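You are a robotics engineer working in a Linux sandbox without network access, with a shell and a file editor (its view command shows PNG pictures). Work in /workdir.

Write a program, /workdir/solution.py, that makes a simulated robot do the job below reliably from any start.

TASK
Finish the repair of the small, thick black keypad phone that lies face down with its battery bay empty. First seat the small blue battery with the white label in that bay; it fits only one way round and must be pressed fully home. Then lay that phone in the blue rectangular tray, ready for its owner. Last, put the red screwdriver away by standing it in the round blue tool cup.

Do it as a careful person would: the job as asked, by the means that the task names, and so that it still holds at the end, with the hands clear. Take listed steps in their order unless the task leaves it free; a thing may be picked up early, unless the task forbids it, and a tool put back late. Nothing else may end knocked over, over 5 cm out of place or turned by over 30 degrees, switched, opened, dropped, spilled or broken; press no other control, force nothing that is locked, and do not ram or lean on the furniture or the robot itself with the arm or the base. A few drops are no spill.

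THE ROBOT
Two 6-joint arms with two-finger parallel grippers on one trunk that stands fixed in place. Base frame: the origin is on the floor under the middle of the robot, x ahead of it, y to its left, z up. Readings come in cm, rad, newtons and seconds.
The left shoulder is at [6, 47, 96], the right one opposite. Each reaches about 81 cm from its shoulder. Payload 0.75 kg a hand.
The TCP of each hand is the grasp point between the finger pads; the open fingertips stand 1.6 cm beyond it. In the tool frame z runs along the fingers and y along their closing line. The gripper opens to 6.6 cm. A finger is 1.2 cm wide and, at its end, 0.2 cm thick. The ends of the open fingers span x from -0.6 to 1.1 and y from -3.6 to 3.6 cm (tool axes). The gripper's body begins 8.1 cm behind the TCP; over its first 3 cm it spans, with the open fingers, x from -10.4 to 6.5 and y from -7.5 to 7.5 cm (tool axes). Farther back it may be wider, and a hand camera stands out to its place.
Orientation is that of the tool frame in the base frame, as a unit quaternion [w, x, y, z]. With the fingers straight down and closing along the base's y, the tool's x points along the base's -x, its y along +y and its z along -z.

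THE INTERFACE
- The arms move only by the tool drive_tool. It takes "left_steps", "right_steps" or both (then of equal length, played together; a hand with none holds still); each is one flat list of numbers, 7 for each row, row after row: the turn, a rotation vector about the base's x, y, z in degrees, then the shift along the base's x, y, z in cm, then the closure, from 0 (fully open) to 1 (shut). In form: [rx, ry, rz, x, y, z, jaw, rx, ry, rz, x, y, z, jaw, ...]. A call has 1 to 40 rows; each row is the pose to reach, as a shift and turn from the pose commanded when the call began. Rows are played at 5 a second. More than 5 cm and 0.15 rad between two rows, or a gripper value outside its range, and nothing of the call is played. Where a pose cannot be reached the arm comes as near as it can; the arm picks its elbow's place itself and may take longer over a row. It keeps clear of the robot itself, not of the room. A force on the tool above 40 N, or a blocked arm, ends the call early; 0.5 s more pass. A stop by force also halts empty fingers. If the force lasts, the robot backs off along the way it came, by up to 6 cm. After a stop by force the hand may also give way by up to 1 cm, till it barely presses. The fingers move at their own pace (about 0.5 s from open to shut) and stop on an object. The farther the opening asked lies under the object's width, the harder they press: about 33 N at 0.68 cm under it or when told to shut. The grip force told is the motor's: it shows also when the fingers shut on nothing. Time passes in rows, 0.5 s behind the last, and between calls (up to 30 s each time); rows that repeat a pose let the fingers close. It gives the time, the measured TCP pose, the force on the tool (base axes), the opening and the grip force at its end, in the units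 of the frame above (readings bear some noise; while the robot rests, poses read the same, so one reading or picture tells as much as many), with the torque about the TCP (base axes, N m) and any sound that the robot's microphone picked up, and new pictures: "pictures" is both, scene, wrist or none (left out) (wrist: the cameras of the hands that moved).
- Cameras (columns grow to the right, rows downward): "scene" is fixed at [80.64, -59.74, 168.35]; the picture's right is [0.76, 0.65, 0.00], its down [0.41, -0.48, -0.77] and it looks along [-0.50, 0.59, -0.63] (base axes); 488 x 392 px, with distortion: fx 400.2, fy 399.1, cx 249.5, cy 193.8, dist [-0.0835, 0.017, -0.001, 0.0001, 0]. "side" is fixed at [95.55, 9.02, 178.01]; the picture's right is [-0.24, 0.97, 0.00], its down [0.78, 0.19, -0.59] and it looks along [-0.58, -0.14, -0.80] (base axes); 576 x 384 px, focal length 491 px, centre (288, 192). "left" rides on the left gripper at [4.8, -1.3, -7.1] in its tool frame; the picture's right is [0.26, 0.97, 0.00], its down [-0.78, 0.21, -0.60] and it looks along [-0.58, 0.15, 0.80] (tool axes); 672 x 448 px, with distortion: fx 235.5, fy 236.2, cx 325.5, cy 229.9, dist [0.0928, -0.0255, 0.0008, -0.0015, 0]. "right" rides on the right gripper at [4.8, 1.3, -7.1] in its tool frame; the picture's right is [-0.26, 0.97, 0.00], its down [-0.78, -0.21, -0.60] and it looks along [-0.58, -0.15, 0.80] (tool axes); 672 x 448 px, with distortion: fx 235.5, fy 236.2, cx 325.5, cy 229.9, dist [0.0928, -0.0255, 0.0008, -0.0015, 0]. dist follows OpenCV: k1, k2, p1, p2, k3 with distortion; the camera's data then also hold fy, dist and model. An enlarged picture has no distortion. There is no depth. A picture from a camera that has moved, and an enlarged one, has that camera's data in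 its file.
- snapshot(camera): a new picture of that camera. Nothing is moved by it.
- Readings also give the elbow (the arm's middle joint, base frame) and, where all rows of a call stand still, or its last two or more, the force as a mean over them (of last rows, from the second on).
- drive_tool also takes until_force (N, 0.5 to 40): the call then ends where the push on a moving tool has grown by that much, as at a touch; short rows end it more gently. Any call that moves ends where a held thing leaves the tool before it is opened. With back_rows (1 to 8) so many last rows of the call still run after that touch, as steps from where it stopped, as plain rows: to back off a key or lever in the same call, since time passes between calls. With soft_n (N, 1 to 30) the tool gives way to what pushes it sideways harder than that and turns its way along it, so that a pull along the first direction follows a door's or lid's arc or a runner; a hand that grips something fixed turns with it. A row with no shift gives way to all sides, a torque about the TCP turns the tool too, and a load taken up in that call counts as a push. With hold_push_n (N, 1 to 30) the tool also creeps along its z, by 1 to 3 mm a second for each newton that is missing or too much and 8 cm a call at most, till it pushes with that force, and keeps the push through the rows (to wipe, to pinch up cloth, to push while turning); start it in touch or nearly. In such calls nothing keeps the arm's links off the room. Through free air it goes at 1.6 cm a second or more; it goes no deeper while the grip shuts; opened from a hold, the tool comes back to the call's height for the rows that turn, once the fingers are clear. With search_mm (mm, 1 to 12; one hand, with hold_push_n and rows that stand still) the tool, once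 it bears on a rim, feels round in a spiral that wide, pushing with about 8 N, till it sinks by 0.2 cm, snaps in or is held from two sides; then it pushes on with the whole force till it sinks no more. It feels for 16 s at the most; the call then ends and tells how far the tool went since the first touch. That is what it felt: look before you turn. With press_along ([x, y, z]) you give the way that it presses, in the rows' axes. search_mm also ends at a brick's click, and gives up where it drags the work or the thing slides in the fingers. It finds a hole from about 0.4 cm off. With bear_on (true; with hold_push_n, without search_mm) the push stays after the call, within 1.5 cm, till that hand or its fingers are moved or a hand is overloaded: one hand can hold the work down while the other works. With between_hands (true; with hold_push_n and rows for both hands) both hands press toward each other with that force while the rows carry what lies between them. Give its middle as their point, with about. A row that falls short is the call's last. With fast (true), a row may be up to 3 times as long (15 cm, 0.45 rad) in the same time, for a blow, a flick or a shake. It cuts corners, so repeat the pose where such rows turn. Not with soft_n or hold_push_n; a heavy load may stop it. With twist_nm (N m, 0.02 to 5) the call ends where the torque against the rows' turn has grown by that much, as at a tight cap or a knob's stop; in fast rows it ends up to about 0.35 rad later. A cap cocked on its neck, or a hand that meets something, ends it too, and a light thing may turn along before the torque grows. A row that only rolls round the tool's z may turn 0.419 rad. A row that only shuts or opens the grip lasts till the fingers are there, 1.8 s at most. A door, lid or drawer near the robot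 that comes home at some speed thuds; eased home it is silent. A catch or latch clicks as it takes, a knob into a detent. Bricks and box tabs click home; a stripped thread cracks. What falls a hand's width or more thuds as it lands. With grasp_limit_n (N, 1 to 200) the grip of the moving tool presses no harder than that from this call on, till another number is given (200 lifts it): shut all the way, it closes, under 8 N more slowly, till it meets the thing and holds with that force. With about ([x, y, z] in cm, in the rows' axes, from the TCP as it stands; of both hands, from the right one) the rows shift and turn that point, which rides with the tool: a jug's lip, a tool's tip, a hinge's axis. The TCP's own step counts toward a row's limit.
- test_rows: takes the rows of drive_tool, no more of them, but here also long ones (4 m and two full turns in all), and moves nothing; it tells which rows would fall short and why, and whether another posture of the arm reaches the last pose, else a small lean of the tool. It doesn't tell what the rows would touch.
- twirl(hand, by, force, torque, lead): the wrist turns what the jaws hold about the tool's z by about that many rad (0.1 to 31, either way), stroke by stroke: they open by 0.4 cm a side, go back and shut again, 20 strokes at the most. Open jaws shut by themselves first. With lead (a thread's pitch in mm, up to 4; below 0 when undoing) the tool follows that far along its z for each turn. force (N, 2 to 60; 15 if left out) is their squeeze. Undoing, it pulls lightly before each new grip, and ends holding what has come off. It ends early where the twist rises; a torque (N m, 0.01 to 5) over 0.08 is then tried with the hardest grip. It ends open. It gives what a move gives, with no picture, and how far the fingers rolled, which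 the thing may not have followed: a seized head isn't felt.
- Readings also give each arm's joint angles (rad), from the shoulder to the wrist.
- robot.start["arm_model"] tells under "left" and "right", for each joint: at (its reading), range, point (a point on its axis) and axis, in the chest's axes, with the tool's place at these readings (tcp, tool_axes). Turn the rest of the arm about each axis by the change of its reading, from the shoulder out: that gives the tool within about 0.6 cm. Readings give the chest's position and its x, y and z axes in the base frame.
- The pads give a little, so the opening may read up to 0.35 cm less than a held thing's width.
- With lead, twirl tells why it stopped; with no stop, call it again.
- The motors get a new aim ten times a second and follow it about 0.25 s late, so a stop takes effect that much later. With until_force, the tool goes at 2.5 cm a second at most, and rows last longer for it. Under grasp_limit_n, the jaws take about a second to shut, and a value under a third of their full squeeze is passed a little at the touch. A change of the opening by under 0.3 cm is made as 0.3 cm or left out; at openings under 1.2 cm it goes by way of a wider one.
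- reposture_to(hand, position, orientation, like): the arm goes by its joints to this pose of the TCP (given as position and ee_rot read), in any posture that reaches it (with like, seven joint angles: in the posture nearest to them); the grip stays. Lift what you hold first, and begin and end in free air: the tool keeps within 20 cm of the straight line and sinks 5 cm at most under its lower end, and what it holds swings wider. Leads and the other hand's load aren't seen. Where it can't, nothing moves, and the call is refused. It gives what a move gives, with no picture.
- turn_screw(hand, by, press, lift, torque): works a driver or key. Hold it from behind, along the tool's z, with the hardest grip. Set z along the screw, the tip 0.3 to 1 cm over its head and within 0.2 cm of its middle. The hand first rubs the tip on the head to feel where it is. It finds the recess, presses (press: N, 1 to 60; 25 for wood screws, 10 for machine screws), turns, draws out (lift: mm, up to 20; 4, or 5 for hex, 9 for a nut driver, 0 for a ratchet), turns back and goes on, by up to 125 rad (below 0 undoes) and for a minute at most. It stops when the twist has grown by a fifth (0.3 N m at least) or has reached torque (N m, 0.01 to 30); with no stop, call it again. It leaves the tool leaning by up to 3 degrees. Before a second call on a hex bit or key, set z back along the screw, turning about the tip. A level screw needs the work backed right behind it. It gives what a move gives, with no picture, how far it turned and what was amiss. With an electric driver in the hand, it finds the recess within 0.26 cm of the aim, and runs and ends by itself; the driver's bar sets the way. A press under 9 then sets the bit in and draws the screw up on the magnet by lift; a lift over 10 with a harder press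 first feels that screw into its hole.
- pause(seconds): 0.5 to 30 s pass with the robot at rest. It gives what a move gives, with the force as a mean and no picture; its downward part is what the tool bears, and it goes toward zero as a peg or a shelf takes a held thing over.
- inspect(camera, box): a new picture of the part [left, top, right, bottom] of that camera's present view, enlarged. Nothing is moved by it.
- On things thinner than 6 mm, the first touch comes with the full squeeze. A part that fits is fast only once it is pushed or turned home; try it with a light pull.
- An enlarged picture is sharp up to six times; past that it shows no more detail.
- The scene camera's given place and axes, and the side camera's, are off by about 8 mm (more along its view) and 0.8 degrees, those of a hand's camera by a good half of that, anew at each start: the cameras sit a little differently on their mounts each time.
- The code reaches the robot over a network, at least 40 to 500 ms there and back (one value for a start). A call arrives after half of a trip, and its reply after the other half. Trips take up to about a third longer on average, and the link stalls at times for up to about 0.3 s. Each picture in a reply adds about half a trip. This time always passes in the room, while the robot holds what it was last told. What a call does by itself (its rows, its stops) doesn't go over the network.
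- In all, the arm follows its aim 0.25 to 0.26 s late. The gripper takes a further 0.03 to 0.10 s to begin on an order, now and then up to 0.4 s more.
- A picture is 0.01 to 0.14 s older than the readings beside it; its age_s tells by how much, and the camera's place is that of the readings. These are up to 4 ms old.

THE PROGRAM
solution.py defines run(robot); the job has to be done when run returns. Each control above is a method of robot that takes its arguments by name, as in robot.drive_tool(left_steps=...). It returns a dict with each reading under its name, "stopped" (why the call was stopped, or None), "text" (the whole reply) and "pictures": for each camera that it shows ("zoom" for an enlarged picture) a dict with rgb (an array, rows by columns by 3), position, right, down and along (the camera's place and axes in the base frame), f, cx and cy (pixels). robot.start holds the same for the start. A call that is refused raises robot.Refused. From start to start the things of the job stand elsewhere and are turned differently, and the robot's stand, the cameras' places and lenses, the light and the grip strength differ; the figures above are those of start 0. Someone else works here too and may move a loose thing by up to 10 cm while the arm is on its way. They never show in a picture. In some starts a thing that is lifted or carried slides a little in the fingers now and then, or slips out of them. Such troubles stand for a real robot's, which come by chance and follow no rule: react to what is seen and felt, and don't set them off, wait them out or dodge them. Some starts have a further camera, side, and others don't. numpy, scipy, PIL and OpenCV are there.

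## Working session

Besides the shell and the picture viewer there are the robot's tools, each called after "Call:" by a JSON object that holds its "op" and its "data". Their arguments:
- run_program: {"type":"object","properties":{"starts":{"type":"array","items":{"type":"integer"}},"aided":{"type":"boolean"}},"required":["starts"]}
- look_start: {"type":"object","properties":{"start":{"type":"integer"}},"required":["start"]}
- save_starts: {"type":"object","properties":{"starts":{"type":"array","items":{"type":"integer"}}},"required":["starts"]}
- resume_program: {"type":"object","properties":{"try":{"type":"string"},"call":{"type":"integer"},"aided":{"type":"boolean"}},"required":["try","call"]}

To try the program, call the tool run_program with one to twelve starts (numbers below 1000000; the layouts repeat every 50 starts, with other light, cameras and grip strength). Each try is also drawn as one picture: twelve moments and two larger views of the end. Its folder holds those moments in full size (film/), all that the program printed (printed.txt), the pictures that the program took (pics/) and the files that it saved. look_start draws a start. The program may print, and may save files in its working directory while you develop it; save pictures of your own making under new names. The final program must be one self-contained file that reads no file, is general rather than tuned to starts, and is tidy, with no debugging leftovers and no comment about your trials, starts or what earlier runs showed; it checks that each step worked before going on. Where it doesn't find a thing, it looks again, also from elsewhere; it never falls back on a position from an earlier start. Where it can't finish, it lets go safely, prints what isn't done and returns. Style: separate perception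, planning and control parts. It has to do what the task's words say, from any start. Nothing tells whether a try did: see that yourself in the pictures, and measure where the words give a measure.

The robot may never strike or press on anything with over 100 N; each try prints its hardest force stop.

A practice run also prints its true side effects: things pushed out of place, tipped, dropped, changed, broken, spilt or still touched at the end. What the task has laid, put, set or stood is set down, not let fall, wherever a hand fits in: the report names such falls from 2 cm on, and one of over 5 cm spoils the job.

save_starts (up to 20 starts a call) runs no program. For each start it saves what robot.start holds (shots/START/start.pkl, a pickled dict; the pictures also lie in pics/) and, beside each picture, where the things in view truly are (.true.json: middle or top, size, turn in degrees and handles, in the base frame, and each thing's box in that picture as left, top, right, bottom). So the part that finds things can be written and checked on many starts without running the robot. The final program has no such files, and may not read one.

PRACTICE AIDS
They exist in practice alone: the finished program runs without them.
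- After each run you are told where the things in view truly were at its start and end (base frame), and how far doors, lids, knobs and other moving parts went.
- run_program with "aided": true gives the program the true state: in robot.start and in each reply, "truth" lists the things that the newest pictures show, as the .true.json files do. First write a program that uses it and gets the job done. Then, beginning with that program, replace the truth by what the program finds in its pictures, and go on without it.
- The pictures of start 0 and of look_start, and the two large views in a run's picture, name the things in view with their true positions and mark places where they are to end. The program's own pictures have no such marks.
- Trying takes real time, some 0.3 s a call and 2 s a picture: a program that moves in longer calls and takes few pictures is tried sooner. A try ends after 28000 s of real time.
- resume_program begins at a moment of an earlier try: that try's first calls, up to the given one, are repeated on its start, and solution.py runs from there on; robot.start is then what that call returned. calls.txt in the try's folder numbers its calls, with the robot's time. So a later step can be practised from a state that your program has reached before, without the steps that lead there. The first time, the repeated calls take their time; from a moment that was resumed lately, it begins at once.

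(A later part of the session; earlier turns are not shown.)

```bash
cd /workdir; sed -n 1,330p src/p2_perception.py
```

```text
# ---------------------------------------------------------------- perception: pictures

class View:
    """A picture with its camera. `hidden` marks the pixels that something near covers."""

    def __init__(self, picture, correction=np.eye(4)):
        self.rgb = np.asarray(picture["rgb"], np.float32)
        self.size = np.array(self.rgb.shape[1::-1])
        self.focal = np.array([picture["f"], picture.get("fy", picture["f"])])
        self.centre = np.array([picture["cx"], picture["cy"]]) - 0.5
        self.distortion = np.array(picture.get("dist", np.zeros(5)), float)
        axes = np.column_stack([picture["right"], picture["down"], picture["along"]])
        self.pose = correction @ pose_of(Rotation.from_matrix(axes).as_matrix(), picture["position"])
        self.hidden = np.zeros(self.rgb.shape[:2], np.uint8)
        self._images = {}

    @property
    def eye(self):
        return self.pose[:3, 3]

    def project(self, points):
        local = apply(inverse(self.pose), points)
        plane = np.clip(local[..., :2] / np.maximum(local[..., 2:], 1e-3), -20, 20)
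        x, y = plane[..., 0], plane[..., 1]
        k1, k2, p1, p2, k3 = self.distortion
        square = np.minimum(x * x + y * y, 3.0)
        gain = 1 + square * (k1 + square * (k2 + square * k3))
        bent = np.stack([x * gain + 2 * p1 * x * y + p2 * (square + 2 * x * x),
                         y * gain + 2 * p2 * x * y + p1 * (square + 2 * y * y)], -1)
        return bent * self.focal + self.centre

    def shows(self, pixels, border=3):
        inside = np.all((pixels >= border) & (pixels <= self.size - 1 - border), axis=-1)
        index = np.clip(np.round(pixels), 0, self.size - 1).astype(int)
        return inside & (self.hidden[index[..., 1], index[..., 0]] == 0)

    def hide(self, points, margin=0.15):
        """Mark what lies behind the convex hull of these points as hidden."""
        points = points[apply(inverse(self.pose), points)[:, 2] > 0.5]
        if len(points) > 2:
            hull = cv2.convexHull(np.round(self.project(points)).astype(np.int32))
            cv2.fillPoly(self.hidden, [hull], 1)
            cv2.polylines(self.hidden, [hull], True, 1, int(2 * margin * self.scale(points)) + 1)

    def scale(self, points):
        """Pixels to the cm at these points."""
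        return self.focal[0] / max(np.median(apply(inverse(self.pose), points)[..., 2]), 2.0)

    def image(self, channel, blur):
        """The picture's brightness, redness or blueness, blurred by so many pixels."""
        blur = round(2 * blur) / 2
        if (channel, blur) not in self._images:
            weights = {"light": (0.4, 0.45, 0.15), "red": (1, -1.7, 0.7), "blue": (-1, 0, 1)}[channel]
            plain = self.rgb @ np.float32(weights)
            self._images[channel, blur] = cv2.GaussianBlur(plain, (0, 0), blur) if blur else plain
        return self._images[channel, blur]

    def sample(self, channel, pixels, blur):
        pixels = pixels.astype(np.float32)
        return cv2.remap(self.image(channel, blur), pixels[..., 0], pixels[..., 1], cv2.INTER_LINEAR,
                         borderMode=cv2.BORDER_REPLICATE)

    def level(self, channel, pixels, blur):
        """A channel on a scale that depends little on the exposure."""
        light = self.sample("light", pixels, blur)
        if channel == "light":
            return np.log(np.maximum(light, 0) + 15)
        return np.clip(self.sample(channel, pixels, blur) / (light + 15), 0, 1)


# ---------------------------------------------------------------- perception: shapes

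def line(a, b, polarity, spacing=0.3):
    """Edge samples, a row each: point, direction, polarity (1: higher on the left, 0: either)."""
    a, b = np.array(a, float), np.array(b, float)
    count = max(1, int(round(np.linalg.norm(b - a) / spacing)))
    points = a + np.outer((np.arange(count) + 0.5) / count, b - a)
    return np.column_stack([points, np.tile(unit(b - a), (count, 1)), np.full(count, polarity)])


def chain(corners, polarity, spacing=0.3):
    return np.vstack([line(a, b, polarity, spacing) for a, b in zip(corners, np.roll(corners, -1, 0))])


def ring(x, y, z, radius, count):
    angles = np.arange(count) * 2 * np.pi / count
    return np.column_stack([x + radius * np.cos(angles), y + radius * np.sin(angles), np.full(count, z)])


def box(xs, ys, zs):
    return np.array(list(itertools.product(xs, ys, zs)), float)


def silhouette(corners, eye, spacing):
    """The outline of a convex body that stands out from its background."""
    along = unit(corners.mean(0) - eye)
    right = unit(np.cross(along, (0.3, 0.9, 0.31)))
    rays = corners - eye
    flat = np.column_stack([rays @ right, rays @ np.cross(right, along)]) / np.maximum(rays @ along, 0.1)[:, None]
    return chain(corners[cv2.convexHull(np.float32(flat * 1000), returnPoints=False)[:, 0]], 1, spacing)


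def within(x, y, half_width, low, high, radius=0.0):
    """Which points lie in a rectangle with rounded corners."""
    dx = np.maximum(np.abs(x) - half_width + radius, 0)
    dy = np.maximum(np.abs(y - (low + high) / 2) - (high - low) / 2 + radius, 0)
    return np.hypot(dx, dy) <= radius


class Shape:
    """What a thing looks like. Its origin is under its middle, z is up and y runs along it.

    `paint` gives the look from above for the coarse search (NaN: unknown), in the planes `layers`;
    `edges` gives the edges seen from a point, for the fine fit.
    """
    channel = "light"
    rest_height = 0.0
    may_lean = True
    rounding = 0.0
    wall = np.inf
    yaws = np.radians(np.arange(0, 360, 8))
    grain = 0.2
    contrast = 0.15
    proposals = 5
    least_match = 0.45
    least_support = 0.6
    search_widths = (0.5, 0.3, 0.2, 0.12, 0.06, 0.04)

    def coloured_right(self, view, pose):
        return True


class Battery(Shape):
    """The contacts are at +y, beside the blue part of the label."""
    name = "battery"
    corners = box((-1.95, 1.95), (-3.2, 3.2), (0, 0.5))
    layers = (0.5,)
    top = 0.5
    least_support = 0.75

    def paint(self, x, y):
        white = within(x, y, 1.78, -2.93, 0.5) | (y > 2.76)
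        print_ = within(x + 0.97, y, 0.6, -1.0, 0.2) | within(x, y, 1.2, -2.4, -1.85)
        return np.where(within(x, y, 1.95, -3.2, 3.2), white - 0.45 * print_, np.nan)

    def edges(self, eye):
        z = self.top
        edges = [line((-1.6, -2.93, z), (1.6, -2.93, z), 1), line((1.78, -2.7, z), (1.78, 0.3, z), 1),
                 line((1.6, 0.505, z), (-1.6, 0.505, z), 1), line((-1.78, 0.3, z), (-1.78, -2.7, z), 1),
                 line((-1.8, 2.757, z), (1.8, 2.757, z), 1, 0.2)]
        for x in (0.6, 1.004, 1.408):
            edges += [line((x - 0.138, 2.95, z), (x - 0.138, 3.13, z), 1), line((x + 0.138, 2.95, z), (x + 0.138, 3.13, z), -1)]
        return np.vstack(edges)

    def coloured_right(self, view, pose):
        def blueness(ys):
            pixels = view.project(apply(pose, box(np.linspace(-1.7, 1.7, 8), ys, [self.top])))
            seen = view.shows(pixels, 0)
            return np.median(view.level("blue", pixels[None], 0.5)[0][seen]) if seen.any() else np.nan
        return not blueness((0.7, 1.5, 2.1)) - blueness((-1.3, -1.5, -2.7)) < 0.1


class Phone(Shape):
    """The camera hump with its silver plate is at +y; the bay's pins stand against the hump."""
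    name = "phone"
    corners = box((-2.6, 2.6), (-6.1, 6.1), (0, 1.42))
    layers = (1.5,)
    rim, floor, hump = 1.41, 0.91, 1.56
    bay_half_width, bay_foot = 2.15, -4.94
    seat = shift(0, -1.48, 0.87)
    plate = np.array([(-1.5, 2.59), (1.5, 2.59), (1.6, 4.7), (0.4, 5.3), (-1.6, 5.0)])
    lens = (0.7, 4.19)
    rounding = 1.0
    contrast = 0.1
    proposals = 20
    least_support = 0.7

    def paint(self, x, y):
        following = np.roll(self.plate, -1, 0)
        on_plate = np.all([(b[0] - a[0]) * (y - a[1]) >= (b[1] - a[1]) * (x - a[0]) for a, b in zip(self.plate, following)], 0)
        bright = on_plate & (np.hypot(x - self.lens[0], y - self.lens[1]) > 0.32)
        bay = within(x, y, self.bay_half_width, self.bay_foot, 1.9)
        return np.where(within(x, y, 2.55, -6.05, 6.05, 1.0) & ~bay, bright, np.nan)

    def body_edges(self, eye):
        z = self.hump
        edges = [line((-1.25, 2.59, z), (1.25, 2.59, z), 1, 0.2), line((1.51, 2.8, z), (1.595, 4.5, z), 1, 0.2),
                 line((1.4, 4.8, z), (0.55, 5.22, z), 1, 0.2), line((0.2, 5.27, z), (-1.3, 5.04, z), 1, 0.2),
                 line((-1.58, 4.7, z), (-1.5, 2.8, z), 1, 0.2), chain(ring(*self.lens, z + 0.035, 0.325, 10), -1)]
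        for side in (-1, 1):
            if side * eye[0] < 2.6:
                edges.append(line((side * 2.6, -4.8, self.rim), (side * 2.6, 4.8, self.rim), 0, 0.5))
            if side * eye[1] < 6.1:
                y, top = (6.0, z) if side * (6.1 - eye[1]) > 0.67 * eye[2] > 0 else (side * 6.1, self.rim)
                edges.append(line((-1.5, y, top), (1.5, y, top), 0, 0.5))
        return edges

    def edges(self, eye):
        edges = self.body_edges(eye)
        for side in (-1, 1):
            x = side * self.bay_half_width
            if self.bay_half_width - side * eye[0] > 0.15 * eye[2]:
                edges += [line((x, -4.6, self.rim), (x, 1.5, self.rim), -side, 0.5), line((x, -4.6, self.floor), (x, 1.2, self.floor), side, 0.7)]
        if eye[1] - self.bay_foot > 0.15 * eye[2]:
            edges += [line((-1.8, self.bay_foot, self.rim), (1.8, self.bay_foot, self.rim), -1, 0.5),
                      line((-1.6, self.bay_foot, self.floor), (1.6, self.bay_foot, self.floor), 1, 0.7)]
        return np.vstack(edges)

    def coloured_right(self, view, pose):
        pixels = view.project(apply(pose, box((-1.2, 0.0, 1.2), (2.2, 3.2, 5.0), [self.hump])))[None]
        return np.median(view.level("red", pixels, 0.5) + view.level("blue", pixels, 0.5)) < 0.35


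class PhoneBack(Phone):
    """The phone without its bay, for when something may lie on that."""

    def edges(self, eye):
        return np.vstack(self.body_edges(eye))


class LoadedPhone(Phone):
    """The phone with the battery in its bay. The battery has play along the bay, so only its lengthwise edges count."""
    name = "phone with its battery"

    def edges(self, eye):
        battery = BATTERY.edges(eye)
        battery[:, :3] = apply(self.seat, battery[:, :3])
        return np.vstack(self.body_edges(eye) + [battery[(battery[:, 4] != 0) & (battery[:, 1] < 0)]])


class Tray(Shape):
    name = "tray"
    corners = np.vstack([ring(*centre, 0.5, 12) for centre in box((-4.5, 4.5), (-6.5, 6.5), (0, 3.5))])
    rounding = 0.5
    layers = (0.0, 3.5)
    channel = "blue"
    yaws = np.radians(np.arange(0, 180, 10))
    grain = 0.5
    search_widths = (1.5, 1.0, 0.5, 0.3, 0.15, 0.1)
    floor = wall = 0.25
    may_lean = False
    least_match, least_support = 0.4, 0.65

    def paint(self, x, y):
        return np.where(within(x, y, 7.5, -9.5, 9.5) & ~within(x, y, 3.0, -5.5, 5.5), within(x, y, 5.0, -7.0, 7.0), np.nan)

    def edges(self, eye):
        return silhouette(self.corners, eye, 0.6)

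    def coloured_right(self, view, pose):
        return filled(self, view, pose, chain(box((-4.5, 4.5), (-6.5, 6.5), [3.2])[[0, 1, 3, 2]], 0, 1.5)[:, :3], 0.4)


class Cup(Shape):
    name = "cup"
    radius = rounding = 3.81
    height, floor, wall = 8.5, 0.4, 0.4
    corners = np.vstack([ring(0, 0, 0, 3.61, 40), ring(0, 0, height, radius, 40)])
    layers = (0.0, 4.25, 8.5)
    channel = "blue"
    yaws = (0.0,)
    grain = 0.4
    contrast = 0.06
    may_lean = False
    least_match, least_support = 0.35, 0.7
    search_widths = (1.5, 1.0, 0.5, 0.3, 0.2, 0.15)

    def paint(self, x, y):
        return np.where(np.hypot(x, y) < 6.0, np.hypot(x, y) < self.radius, np.nan)

    def edges(self, eye):
        return silhouette(self.corners, eye, 0.6)

    def coloured_right(self, view, pose):
        return filled(self, view, pose, np.vstack([ring(0, 0, z, 2.6, 8) for z in (1, 4, 7.5)]), 0.2)


class Screwdriver(Shape):
    """The origin is on its axis. From the tip at +y: steel, a red hexagon with silver rings, a knurl, a wider cap."""
    name = "screwdriver"
    tip = 5.15
    corners = box((-0.6, 0.6), (-6.35, tip), (-0.5, 0.6))
    rest_height = 0.5
    layers = (0.0,)
    channel = "red"
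    yaws = np.radians(np.arange(0, 360, 6))
    rings = -1.78 + 0.7 * np.arange(5)
    cap = np.vstack([ring(0, 0, y, r, 12)[:, [0, 2, 1]] for y, r in ((-5.15, 0.35), (-5.7, 0.63), (-6.35, 0.63))])
    search_widths = (0.6, 0.4, 0.25, 0.15, 0.1, 0.08)

    def paint(self, x, y):
        red = within(x, y, 0.5, -5.2, 2.1) | within(x, y, 0.7, -6.35, -5.4)
        return np.where(within(x, y, 1.8, -7.6, 4.5), red, np.nan)

    def edges(self, eye):
        up = unit(eye * (1, 0, 1))
        right = np.cross((0, 1, 0), up)

        def side(y0, y1, offset, spacing):
            return line(offset * right + (0, y0, 0), offset * right + (0, y1, 0), np.sign(offset), spacing)

        def across(y, polarity, spacing):
            return line(0.44 * up + 0.24 * right + (0, y, 0), 0.44 * up - 0.24 * right + (0, y, 0), polarity, spacing)

        cap = silhouette(self.cap, eye, 0.2)
        edges = [across(2.11, 1, 0.06), cap[cap[:, 1] < -5.5]]
        for sign in (-1, 1):
            edges.append(side(-4.3, -2.1, sign * 0.44, 0.25))
            edges += [side(y + 0.15, y + 0.55, sign * 0.49, 0.2) for y in self.rings] + [side(1.7, 2.0, sign * 0.49, 0.15)]
            edges += [across(y - sign * 0.055, sign, 0.24) for y in self.rings]
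        return np.vstack(edges)

    def coloured_right(self, view, pose):
        return filled(self, view, pose, box([0], (*np.arange(-6.2, -5.5, 0.15), -4, -3.5, -3, -2.5, *(self.rings + 0.35)), [0]), 0.3)


def filled(shape, view, pose, points, least):
    """Whether most of these points of a shape show its colour."""
    pixels = view.project(apply(pose, points))
    levels = view.level(shape.channel, pixels[None], 0.5)[0][view.shows(pixels, 0)]
    return len(levels) > 0 and np.mean(levels > least) > 0.7


class Fingers(Shape):
    """The outline of the fully open fingers in the tool frame; it tells how the hand's camera sits."""
    contrast = 0.08
    search_widths = (0.5, 0.3, 0.15, 0.08)
    corners = box((-0.8, 1.6), (-4.3, 4.3), (-1.0, 1.6))

    def edges(self, eye):
```

```bash
cd /workdir; sed -n 330,640p src/p2_perception.py
```

```text
    def edges(self, eye):
        edges = []
        for side in (-1, 1):
            ridge, back, flare, end = (0.989, -0.12, 0.089, 1.66) if side * eye[1] > 0 else (0.955, -0.095, 0.208, 1.62)
            y = side * 3.3
            edges += [line((ridge + 0.056, side * 3.367, 1.35), (ridge + 0.492, side * 4.098, -0.6), side, 0.13),
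                      line((0.1, y, end), (0.75, y, end), side, 0.07),
                      line((back - 0.25 * flare, y, 1.35), (back - 2.5 * flare, y, -0.9), -side, 0.14)]
        return np.vstack(edges)


BATTERY, PHONE, PHONE_BACK, LOADED_PHONE = Battery(), Phone(), PhoneBack(), LoadedPhone()
TRAY, CUP, SCREWDRIVER, FINGERS = Tray(), Cup(), Screwdriver(), Fingers()


# ---------------------------------------------------------------- perception: search and fit

@dataclass
class Sighting:
    pose: np.ndarray
    support: float
    seen: float
    match: float = 0.0

    @property
    def evidence(self):
        """Edges that are found count for a sighting, edges that are missed against it, hidden ones not at all."""
        return self.seen * (self.support - 0.4)


def propose(shape, view, area, lift):
    """Likely flat poses in an area (x0, x1, y0, y1), by masked correlation in top views of the picture."""
    reach = np.linalg.norm(shape.corners[:, :2], axis=1).max() + 2.5
    half = int(reach / shape.grain)
    xs = np.arange(area[0] - half * shape.grain, area[1] + reach, shape.grain)
    ys = np.arange(area[2] - half * shape.grain, area[3] + reach, shape.grain)
    size = [fft.next_fast_len(len(axis), True) for axis in (xs, ys)]
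    tops = []
    for height in shape.layers:
        points = np.stack(np.broadcast_arrays(xs[:, None], ys, COUNTER_Z + shape.rest_height + lift + height), -1)
        pixels = view.project(points)
        valid = np.float32(view.shows(pixels, 0))
        if not valid.any():
            return []
        level = view.level(shape.channel, pixels, 0.4 * shape.grain * view.scale(points[valid > 0]))
        level = (level - level[valid > 0].mean()) * valid
        tops.append([fft.rfft2(layer, size) for layer in (valid, level, level * level)])

    def correlate(spectrum, kernel):
        return fft.irfft2(spectrum * kernel, size)[:len(xs) - 2 * half, :len(ys) - 2 * half]

    offsets = np.arange(-half, half + 1) * shape.grain
    scores = []
    for yaw in shape.yaws:
        cos, sin = np.cos(yaw), np.sin(yaw)
        paint = shape.paint(cos * offsets[:, None] + sin * offsets, cos * offsets - sin * offsets[:, None])
        mask = np.float32(~np.isnan(paint))
        paint = np.float32(np.nan_to_num(paint - np.nanmean(paint)))
        ones, plain, square = (np.conj(fft.rfft2(layer, size)) for layer in (mask, paint, paint * paint))
        score = 0
        for valid, level, level_square in tops:
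            pixels = np.maximum(correlate(valid, ones), 1)
            level_sum, paint_sum = correlate(level, ones), correlate(valid, plain)
            level_spread = np.maximum(correlate(level_square, ones) - level_sum ** 2 / pixels, 0) + pixels * 0.08 ** 2
            paint_spread = np.maximum(correlate(valid, square) - paint_sum ** 2 / pixels, 0.7 * np.sum(paint * paint))
            shared = correlate(level, plain) - level_sum * paint_sum / pixels
            score = score + shared / np.sqrt(level_spread * paint_spread) * (pixels > 0.5 * mask.sum())
        scores.append(score / len(tops))
    scores = np.array(scores)
    peaks = np.argwhere((scores == ndimage.maximum_filter(scores, (5, 9, 9), mode=("wrap", "nearest", "nearest")))
                        & (scores > shape.least_match))
    peaks = sorted(map(tuple, peaks), key=lambda peak: -scores[peak])[:shape.proposals]
    return [(flat_pose(xs[i + half], ys[j + half], shape.yaws[k]) @ shift(z=shape.rest_height + lift), float(scores[k, i, j]))
            for k, i, j in peaks]


def share_seen(edges, seen):
    """How much of a shape's edges is seen; it takes both lengthwise and crosswise ones."""
    lengthwise = np.abs(edges[:, 4]) > np.abs(edges[:, 3])
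    if lengthwise.all() or not lengthwise.any():
        return seen.mean(-1)
    return np.sqrt(seen[..., lengthwise].mean(-1) * seen[..., ~lengthwise].mean(-1))


def measure_edges(shape, view, pose, width):
    """For the visible edge samples: their points, picture normals, nearest edge pixels and whether one was found."""
    edges = shape.edges(apply(inverse(pose), view.eye))
    points = apply(pose, edges[:, :3])
    pixels = view.project(points)
    seen = view.shows(pixels)
    if seen.sum() < 8:
        return None
    share = share_seen(edges, seen)
    edges, pixels, points = edges[seen], pixels[seen], points[seen]
    tangents = unit(view.project(points + 0.01 * edges[:, 3:6] @ pose[:3, :3].T) - pixels)
    normals = tangents[:, ::-1] * (1, -1)
    scale = view.scale(points)
    radius = max(2.0, width * scale)
    blur = max(0.5, radius / 5)
    steps = np.linspace(-radius, radius, 25)
    across = pixels[:, None] + steps[:, None] * normals[:, None]
    slope = 0
    for along in np.linspace(-0.08, 0.08, 5) * scale:
        centre = across + along * tangents[:, None]
        offset = max(1.0, blur) * normals[:, None]
        slope = slope + (view.sample(shape.channel, centre + offset, blur) - view.sample(shape.channel, centre - offset, blur)) / 5
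    polarity = edges[:, 6:]
    slope = np.where(polarity == 0, np.abs(slope), slope * polarity)
    inner = slope[:, 1:-1]
    crests = np.where((inner >= slope[:, :-2]) & (inner >= slope[:, 2:]), inner, 0)
    best = np.argmax(crests * np.exp(-(steps[1:-1] / radius) ** 2), axis=1)
    rows = np.arange(len(best))
    before, peak, after = slope[rows, best], slope[rows, best + 1], slope[rows, best + 2]
    between = np.clip(0.5 * (before - after) / np.minimum(before - 2 * peak + after, -1e-6), -0.5, 0.5)
    targets = pixels + (steps[best + 1] + between * (steps[1] - steps[0]))[:, None] * normals
    found = crests[rows, best] > shape.contrast * (view.sample("light", targets[None], blur)[0] + 10)
    return edges[:, :3], normals, targets, found & view.shows(targets, 1), radius, share


def nudged(pose, step):
    return pose @ pose_of(rotation_by(step[3:]), step[:3])


LYING, LEANING = (3, 3, 1, 0.07, 0.07, 0.3), (3, 3, 2, 0.3, 0.3, 0.3)


def fit(shape, views, guess, leeway, widths=None):
    """Fit a shape's pose to the edges in the views. `leeway` is how far the guess may be off."""
    step, leeway = np.zeros(6), np.array(leeway, float)
    for width in np.repeat(widths or shape.search_widths, 2):
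        measured = [(view, measure_edges(shape, view, nudged(guess, step), width)) for view in views]
        measured = [(view, *edges) for view, edges in measured if edges]
        if not measured:
            return Sighting(guess, 0.0, 0.0)

        def misses(step):
            pose = nudged(guess, step)
            return np.concatenate([np.sum((view.project(apply(pose, points)) - targets) * normals, axis=1) / radius
                                   for view, points, normals, targets, _, radius, _ in measured])

        found = np.concatenate([edges[4] for edges in measured])
        miss = misses(step)
        slopes = np.column_stack([(misses(step + 1e-4 * axis) - miss) / 1e-4 for axis in np.eye(6)])
        change = np.zeros(6)
        for softness in (0.6, 0.4, 0.25, 0.15):
            weights = found / (1 + ((miss + slopes @ change) / softness) ** 2) ** 2 / 0.5 ** 2
            normal = slopes.T @ (slopes * weights[:, None]) + np.diag(leeway ** -2)
            change = -np.linalg.solve(normal, slopes.T @ (weights * miss) + step / leeway ** 2)
        step = step + change
    support = np.mean(found & (np.abs(misses(step)) < 0.45))
    return Sighting(nudged(guess, step), float(support), max(edges[6] for edges in measured))


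def search(shape, view, area, lift=0.0):
    """The sightings of a shape about so far over an area of the counter, the best first. Off the counter it may lean."""
    if shape is LOADED_PHONE:
        guesses = [(sighting.pose @ inverse(PHONE.seat), sighting.match)
                   for sighting in search(BATTERY, view, area, lift + PHONE.seat[2, 3])]
    else:
        guesses = propose(shape, view, area, lift)
    sightings = []
    for guess, match in guesses:
        sighting = fit(shape, [view], guess, LEANING if lift > 1 else LYING)
        sighting.match = match
        if shape.coloured_right(view, sighting.pose):
            sightings.append(sighting)
    return sorted(sightings, key=lambda sighting: -sighting.evidence - sighting.match)


def scan(shape, view, guess, distance, angle):
    """The few poses near a guess, shifted across the view and turned in their plane, whose edges match the picture best."""
    grain = shape.search_widths[2]
    edges = shape.edges(apply(inverse(guess), view.eye))
    steps = grain * np.arange(-int(distance / grain), int(distance / grain) + 1)
    offsets = box(steps, steps, [0]) @ view.pose[:3, :3].T
    reach = np.linalg.norm(edges[:, :2], axis=1).max()
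    yaws = grain / reach * np.arange(-int(angle * reach / grain), int(angle * reach / grain) + 1)
    scores = []
    for yaw in yaws:
        pose = guess @ turn("z", yaw)
        points = apply(pose, edges[:, :3]) + offsets[:, None]
        pixels = view.project(points)
        blur = max(0.5, 0.4 * grain * view.scale(points[len(offsets) // 2]))
        sideways = 1.5 * blur * unit(view.project(points + 0.01 * edges[:, 3:6] @ pose[:3, :3].T) - pixels)[..., ::-1] * (1, -1)
        slope = view.sample(shape.channel, pixels + sideways, blur) - view.sample(shape.channel, pixels - sideways, blur)
        slope = np.where(edges[:, 6] == 0, np.abs(slope), slope * edges[:, 6]) / (view.sample("light", pixels, blur) + 10)
        scores.append(np.mean(view.shows(pixels) * (np.clip(slope / (3 * shape.contrast), 0, 1) - 0.2), axis=1))
    scores = np.reshape(scores, (len(yaws), len(steps), len(steps)))
    peaks = sorted(map(tuple, np.argwhere(scores == ndimage.maximum_filter(scores, 3))), key=lambda peak: -scores[peak])
    return [shift(*offsets[i * len(steps) + j]) @ guess @ turn("z", yaws[k]) for k, i, j in peaks[:4]]


def laid_flat(shape, pose):
    return flat_pose(*pose[:2, 3], yaw_of(pose)) @ shift(z=shape.rest_height)


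def around(pose, distance):
    x, y = pose[:2, 3]
    return x - distance, x + distance, y - distance, y + distance


def like(shape, pose, other):
    """Of the poses in which a thing looks the same, the one that is nearest to another."""
    if shape is CUP:
        return pose @ turn("z", -turned(pose, other))
    return pose @ turn("z", np.pi) if shape is TRAY and abs(turned(pose, other)) > np.pi / 2 else pose


def has_moved(shape, pose, before, distance=3.5):
    return apart(pose, before) > distance or abs(turned(like(shape, pose, before), before)) > 0.19


def convincing(shape, view, sightings, doubt):
    """The sightings that convince. The less is seen and the less is known of the place, the better the edges have to match."""
    for sighting in sightings:
        needed = shape.least_support + 0.3 * min(doubt, 1) * max(0.8 - sighting.seen, 0)
        if sighting.seen > 0.2 and sighting.support >= needed and shape.coloured_right(view, sighting.pose):
            yield sighting


def best_of(sightings):
    """The best of some sightings, or None. Earlier ones are preferred, and a very good one is taken at once."""
    best = None
    for sighting in sightings:
        if best is None or sighting.evidence > best.evidence + 0.02:
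            best = sighting
        if best.support > 0.9 and best.seen > 0.6:
            break
    return best


def in_plain_view(shape, view, sighting):
    """Whether most of a thing is seen, and a flat one not edge on."""
    from_above = unit(apply(inverse(sighting.pose), view.eye))[2] > 0.35
    return sighting.seen > 0.5 and (from_above or shape in (CUP, SCREWDRIVER))


def recognise(shape, view, guess, doubt):
    """A convincing sighting of a thing that is expected within `doubt` of a pose, or None."""
    angle = 0.02 + 0.03 * doubt
    leeway = (doubt + 0.3, doubt + 0.3, 0.2 + 0.4 * doubt, angle, angle, 3 * angle)

    def sightings():
        yield fit(shape, [view], guess, leeway)
        for start in [guess] + scan(shape, view, guess, doubt + 0.6, 0.0 if shape is CUP else 2 * angle):
            yield fit(shape, [view], start, leeway, shape.search_widths[2:])
        if doubt >= 1:
            yield from search(shape, view, around(guess, doubt + 2.0), guess[2, 3] - COUNTER_Z - shape.rest_height)

    def leaning():
        for pitch, roll in ((0, 0), (0.3, 0), (-0.3, 0), (0, 0.4), (0, -0.4)) if shape.may_lean and doubt >= 1 else ():
            yield fit(shape, [view], guess @ turn("x", pitch) @ turn("y", roll), LEANING)

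    return best_of(convincing(shape, view, sightings(), doubt)) or best_of(convincing(shape, view, leaning(), doubt))


def recognise_held(shape, view, guess):
    """A convincing sighting of a thing in the fingers, which may have slid or swung a little, or None."""
    if shape is SCREWDRIVER and shape.coloured_right(view, guess):
        return Sighting(guess, 1.0, 1.0)
    sightings = (fit(shape, [view], guess @ shift(y=along) @ turn("x", swing), (0.2, 0.6, 0.4, 0.2, 0.04, 0.04))
                 for along, swing in itertools.product((0, 0.6, -0.6, 1.2, -1.2), (0, 0.2, -0.2)))
    return best_of(convincing(shape, view, sightings, 1.0))


def against_seat(things):
    """The battery's pose in the frame of its seat."""
    return inverse(things[PHONE] @ PHONE.seat) @ things[BATTERY]


def over_bay(offset):
    """Whether a battery at this pose against its seat lies the right way round, with most of it over the bay."""
    return abs(offset[0, 3]) < 1.2 and abs(offset[1, 3]) < 0.6 and abs(turned(offset, np.eye(4))) < 0.4


def in_bay(offset):
    """Whether a battery at this pose against its seat lies within the bay, ready to be pressed."""
    return np.linalg.norm(offset[:2, 3]) < 0.25 and abs(turned(offset, np.eye(4))) < 0.07 and offset[2, 3] < 0.33


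def is_home(offset, before, snap_heard):
    """Whether a pressed battery is fully home, from its poses against its seat now and before the press."""
    sunk = offset[2, 3] < 0.08 or before[2, 3] - offset[2, 3] > 0.07
    return tilt_of(offset) < 0.035 and (sunk if snap_heard else offset[2, 3] < 0.035)


def in_tray(things):
    """Whether the phone lies flat on the tray's floor."""
    pose = inverse(things[TRAY]) @ things[LOADED_PHONE]
    return abs(pose[0, 3]) < 3.0 and abs(pose[1, 3]) < 1.6 and pose[2, 3] < 1.0 and tilt_of(pose) < 0.1


def red_in_cup(view, cup):
    """The area of red within the cup's mouth, in cm^2."""
    steps = np.arange(-3.3, 3.35, 0.1)
    points = box(steps, steps, [CUP.height])
    pixels = view.project(apply(cup, points[np.hypot(*points[:, :2].T) < 3.3]))
    return 0.01 * np.sum((view.level("red", pixels[None], 0.5)[0] > 0.4) & view.shows(pixels, 0))


def find_fingers(views):
    """Where the open fingers truly are in views given in the tool frame."""
    starts = [(0, 0, 0), *box((-0.4, 0.4), (-0.4, 0.4), (-0.5, 0.5))]
    loose = [fit(FINGERS, views, shift(*start), (1.2, 1.2, 1.2, 0.006, 0.006, 0.006)) for start in starts]
    best = max(loose, key=lambda sighting: sighting.support)
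    return fit(FINGERS, views, best.pose, (1, 1, 1, 0.004, 0.004, 0.004), (0.15, 0.08, 0.06))
```

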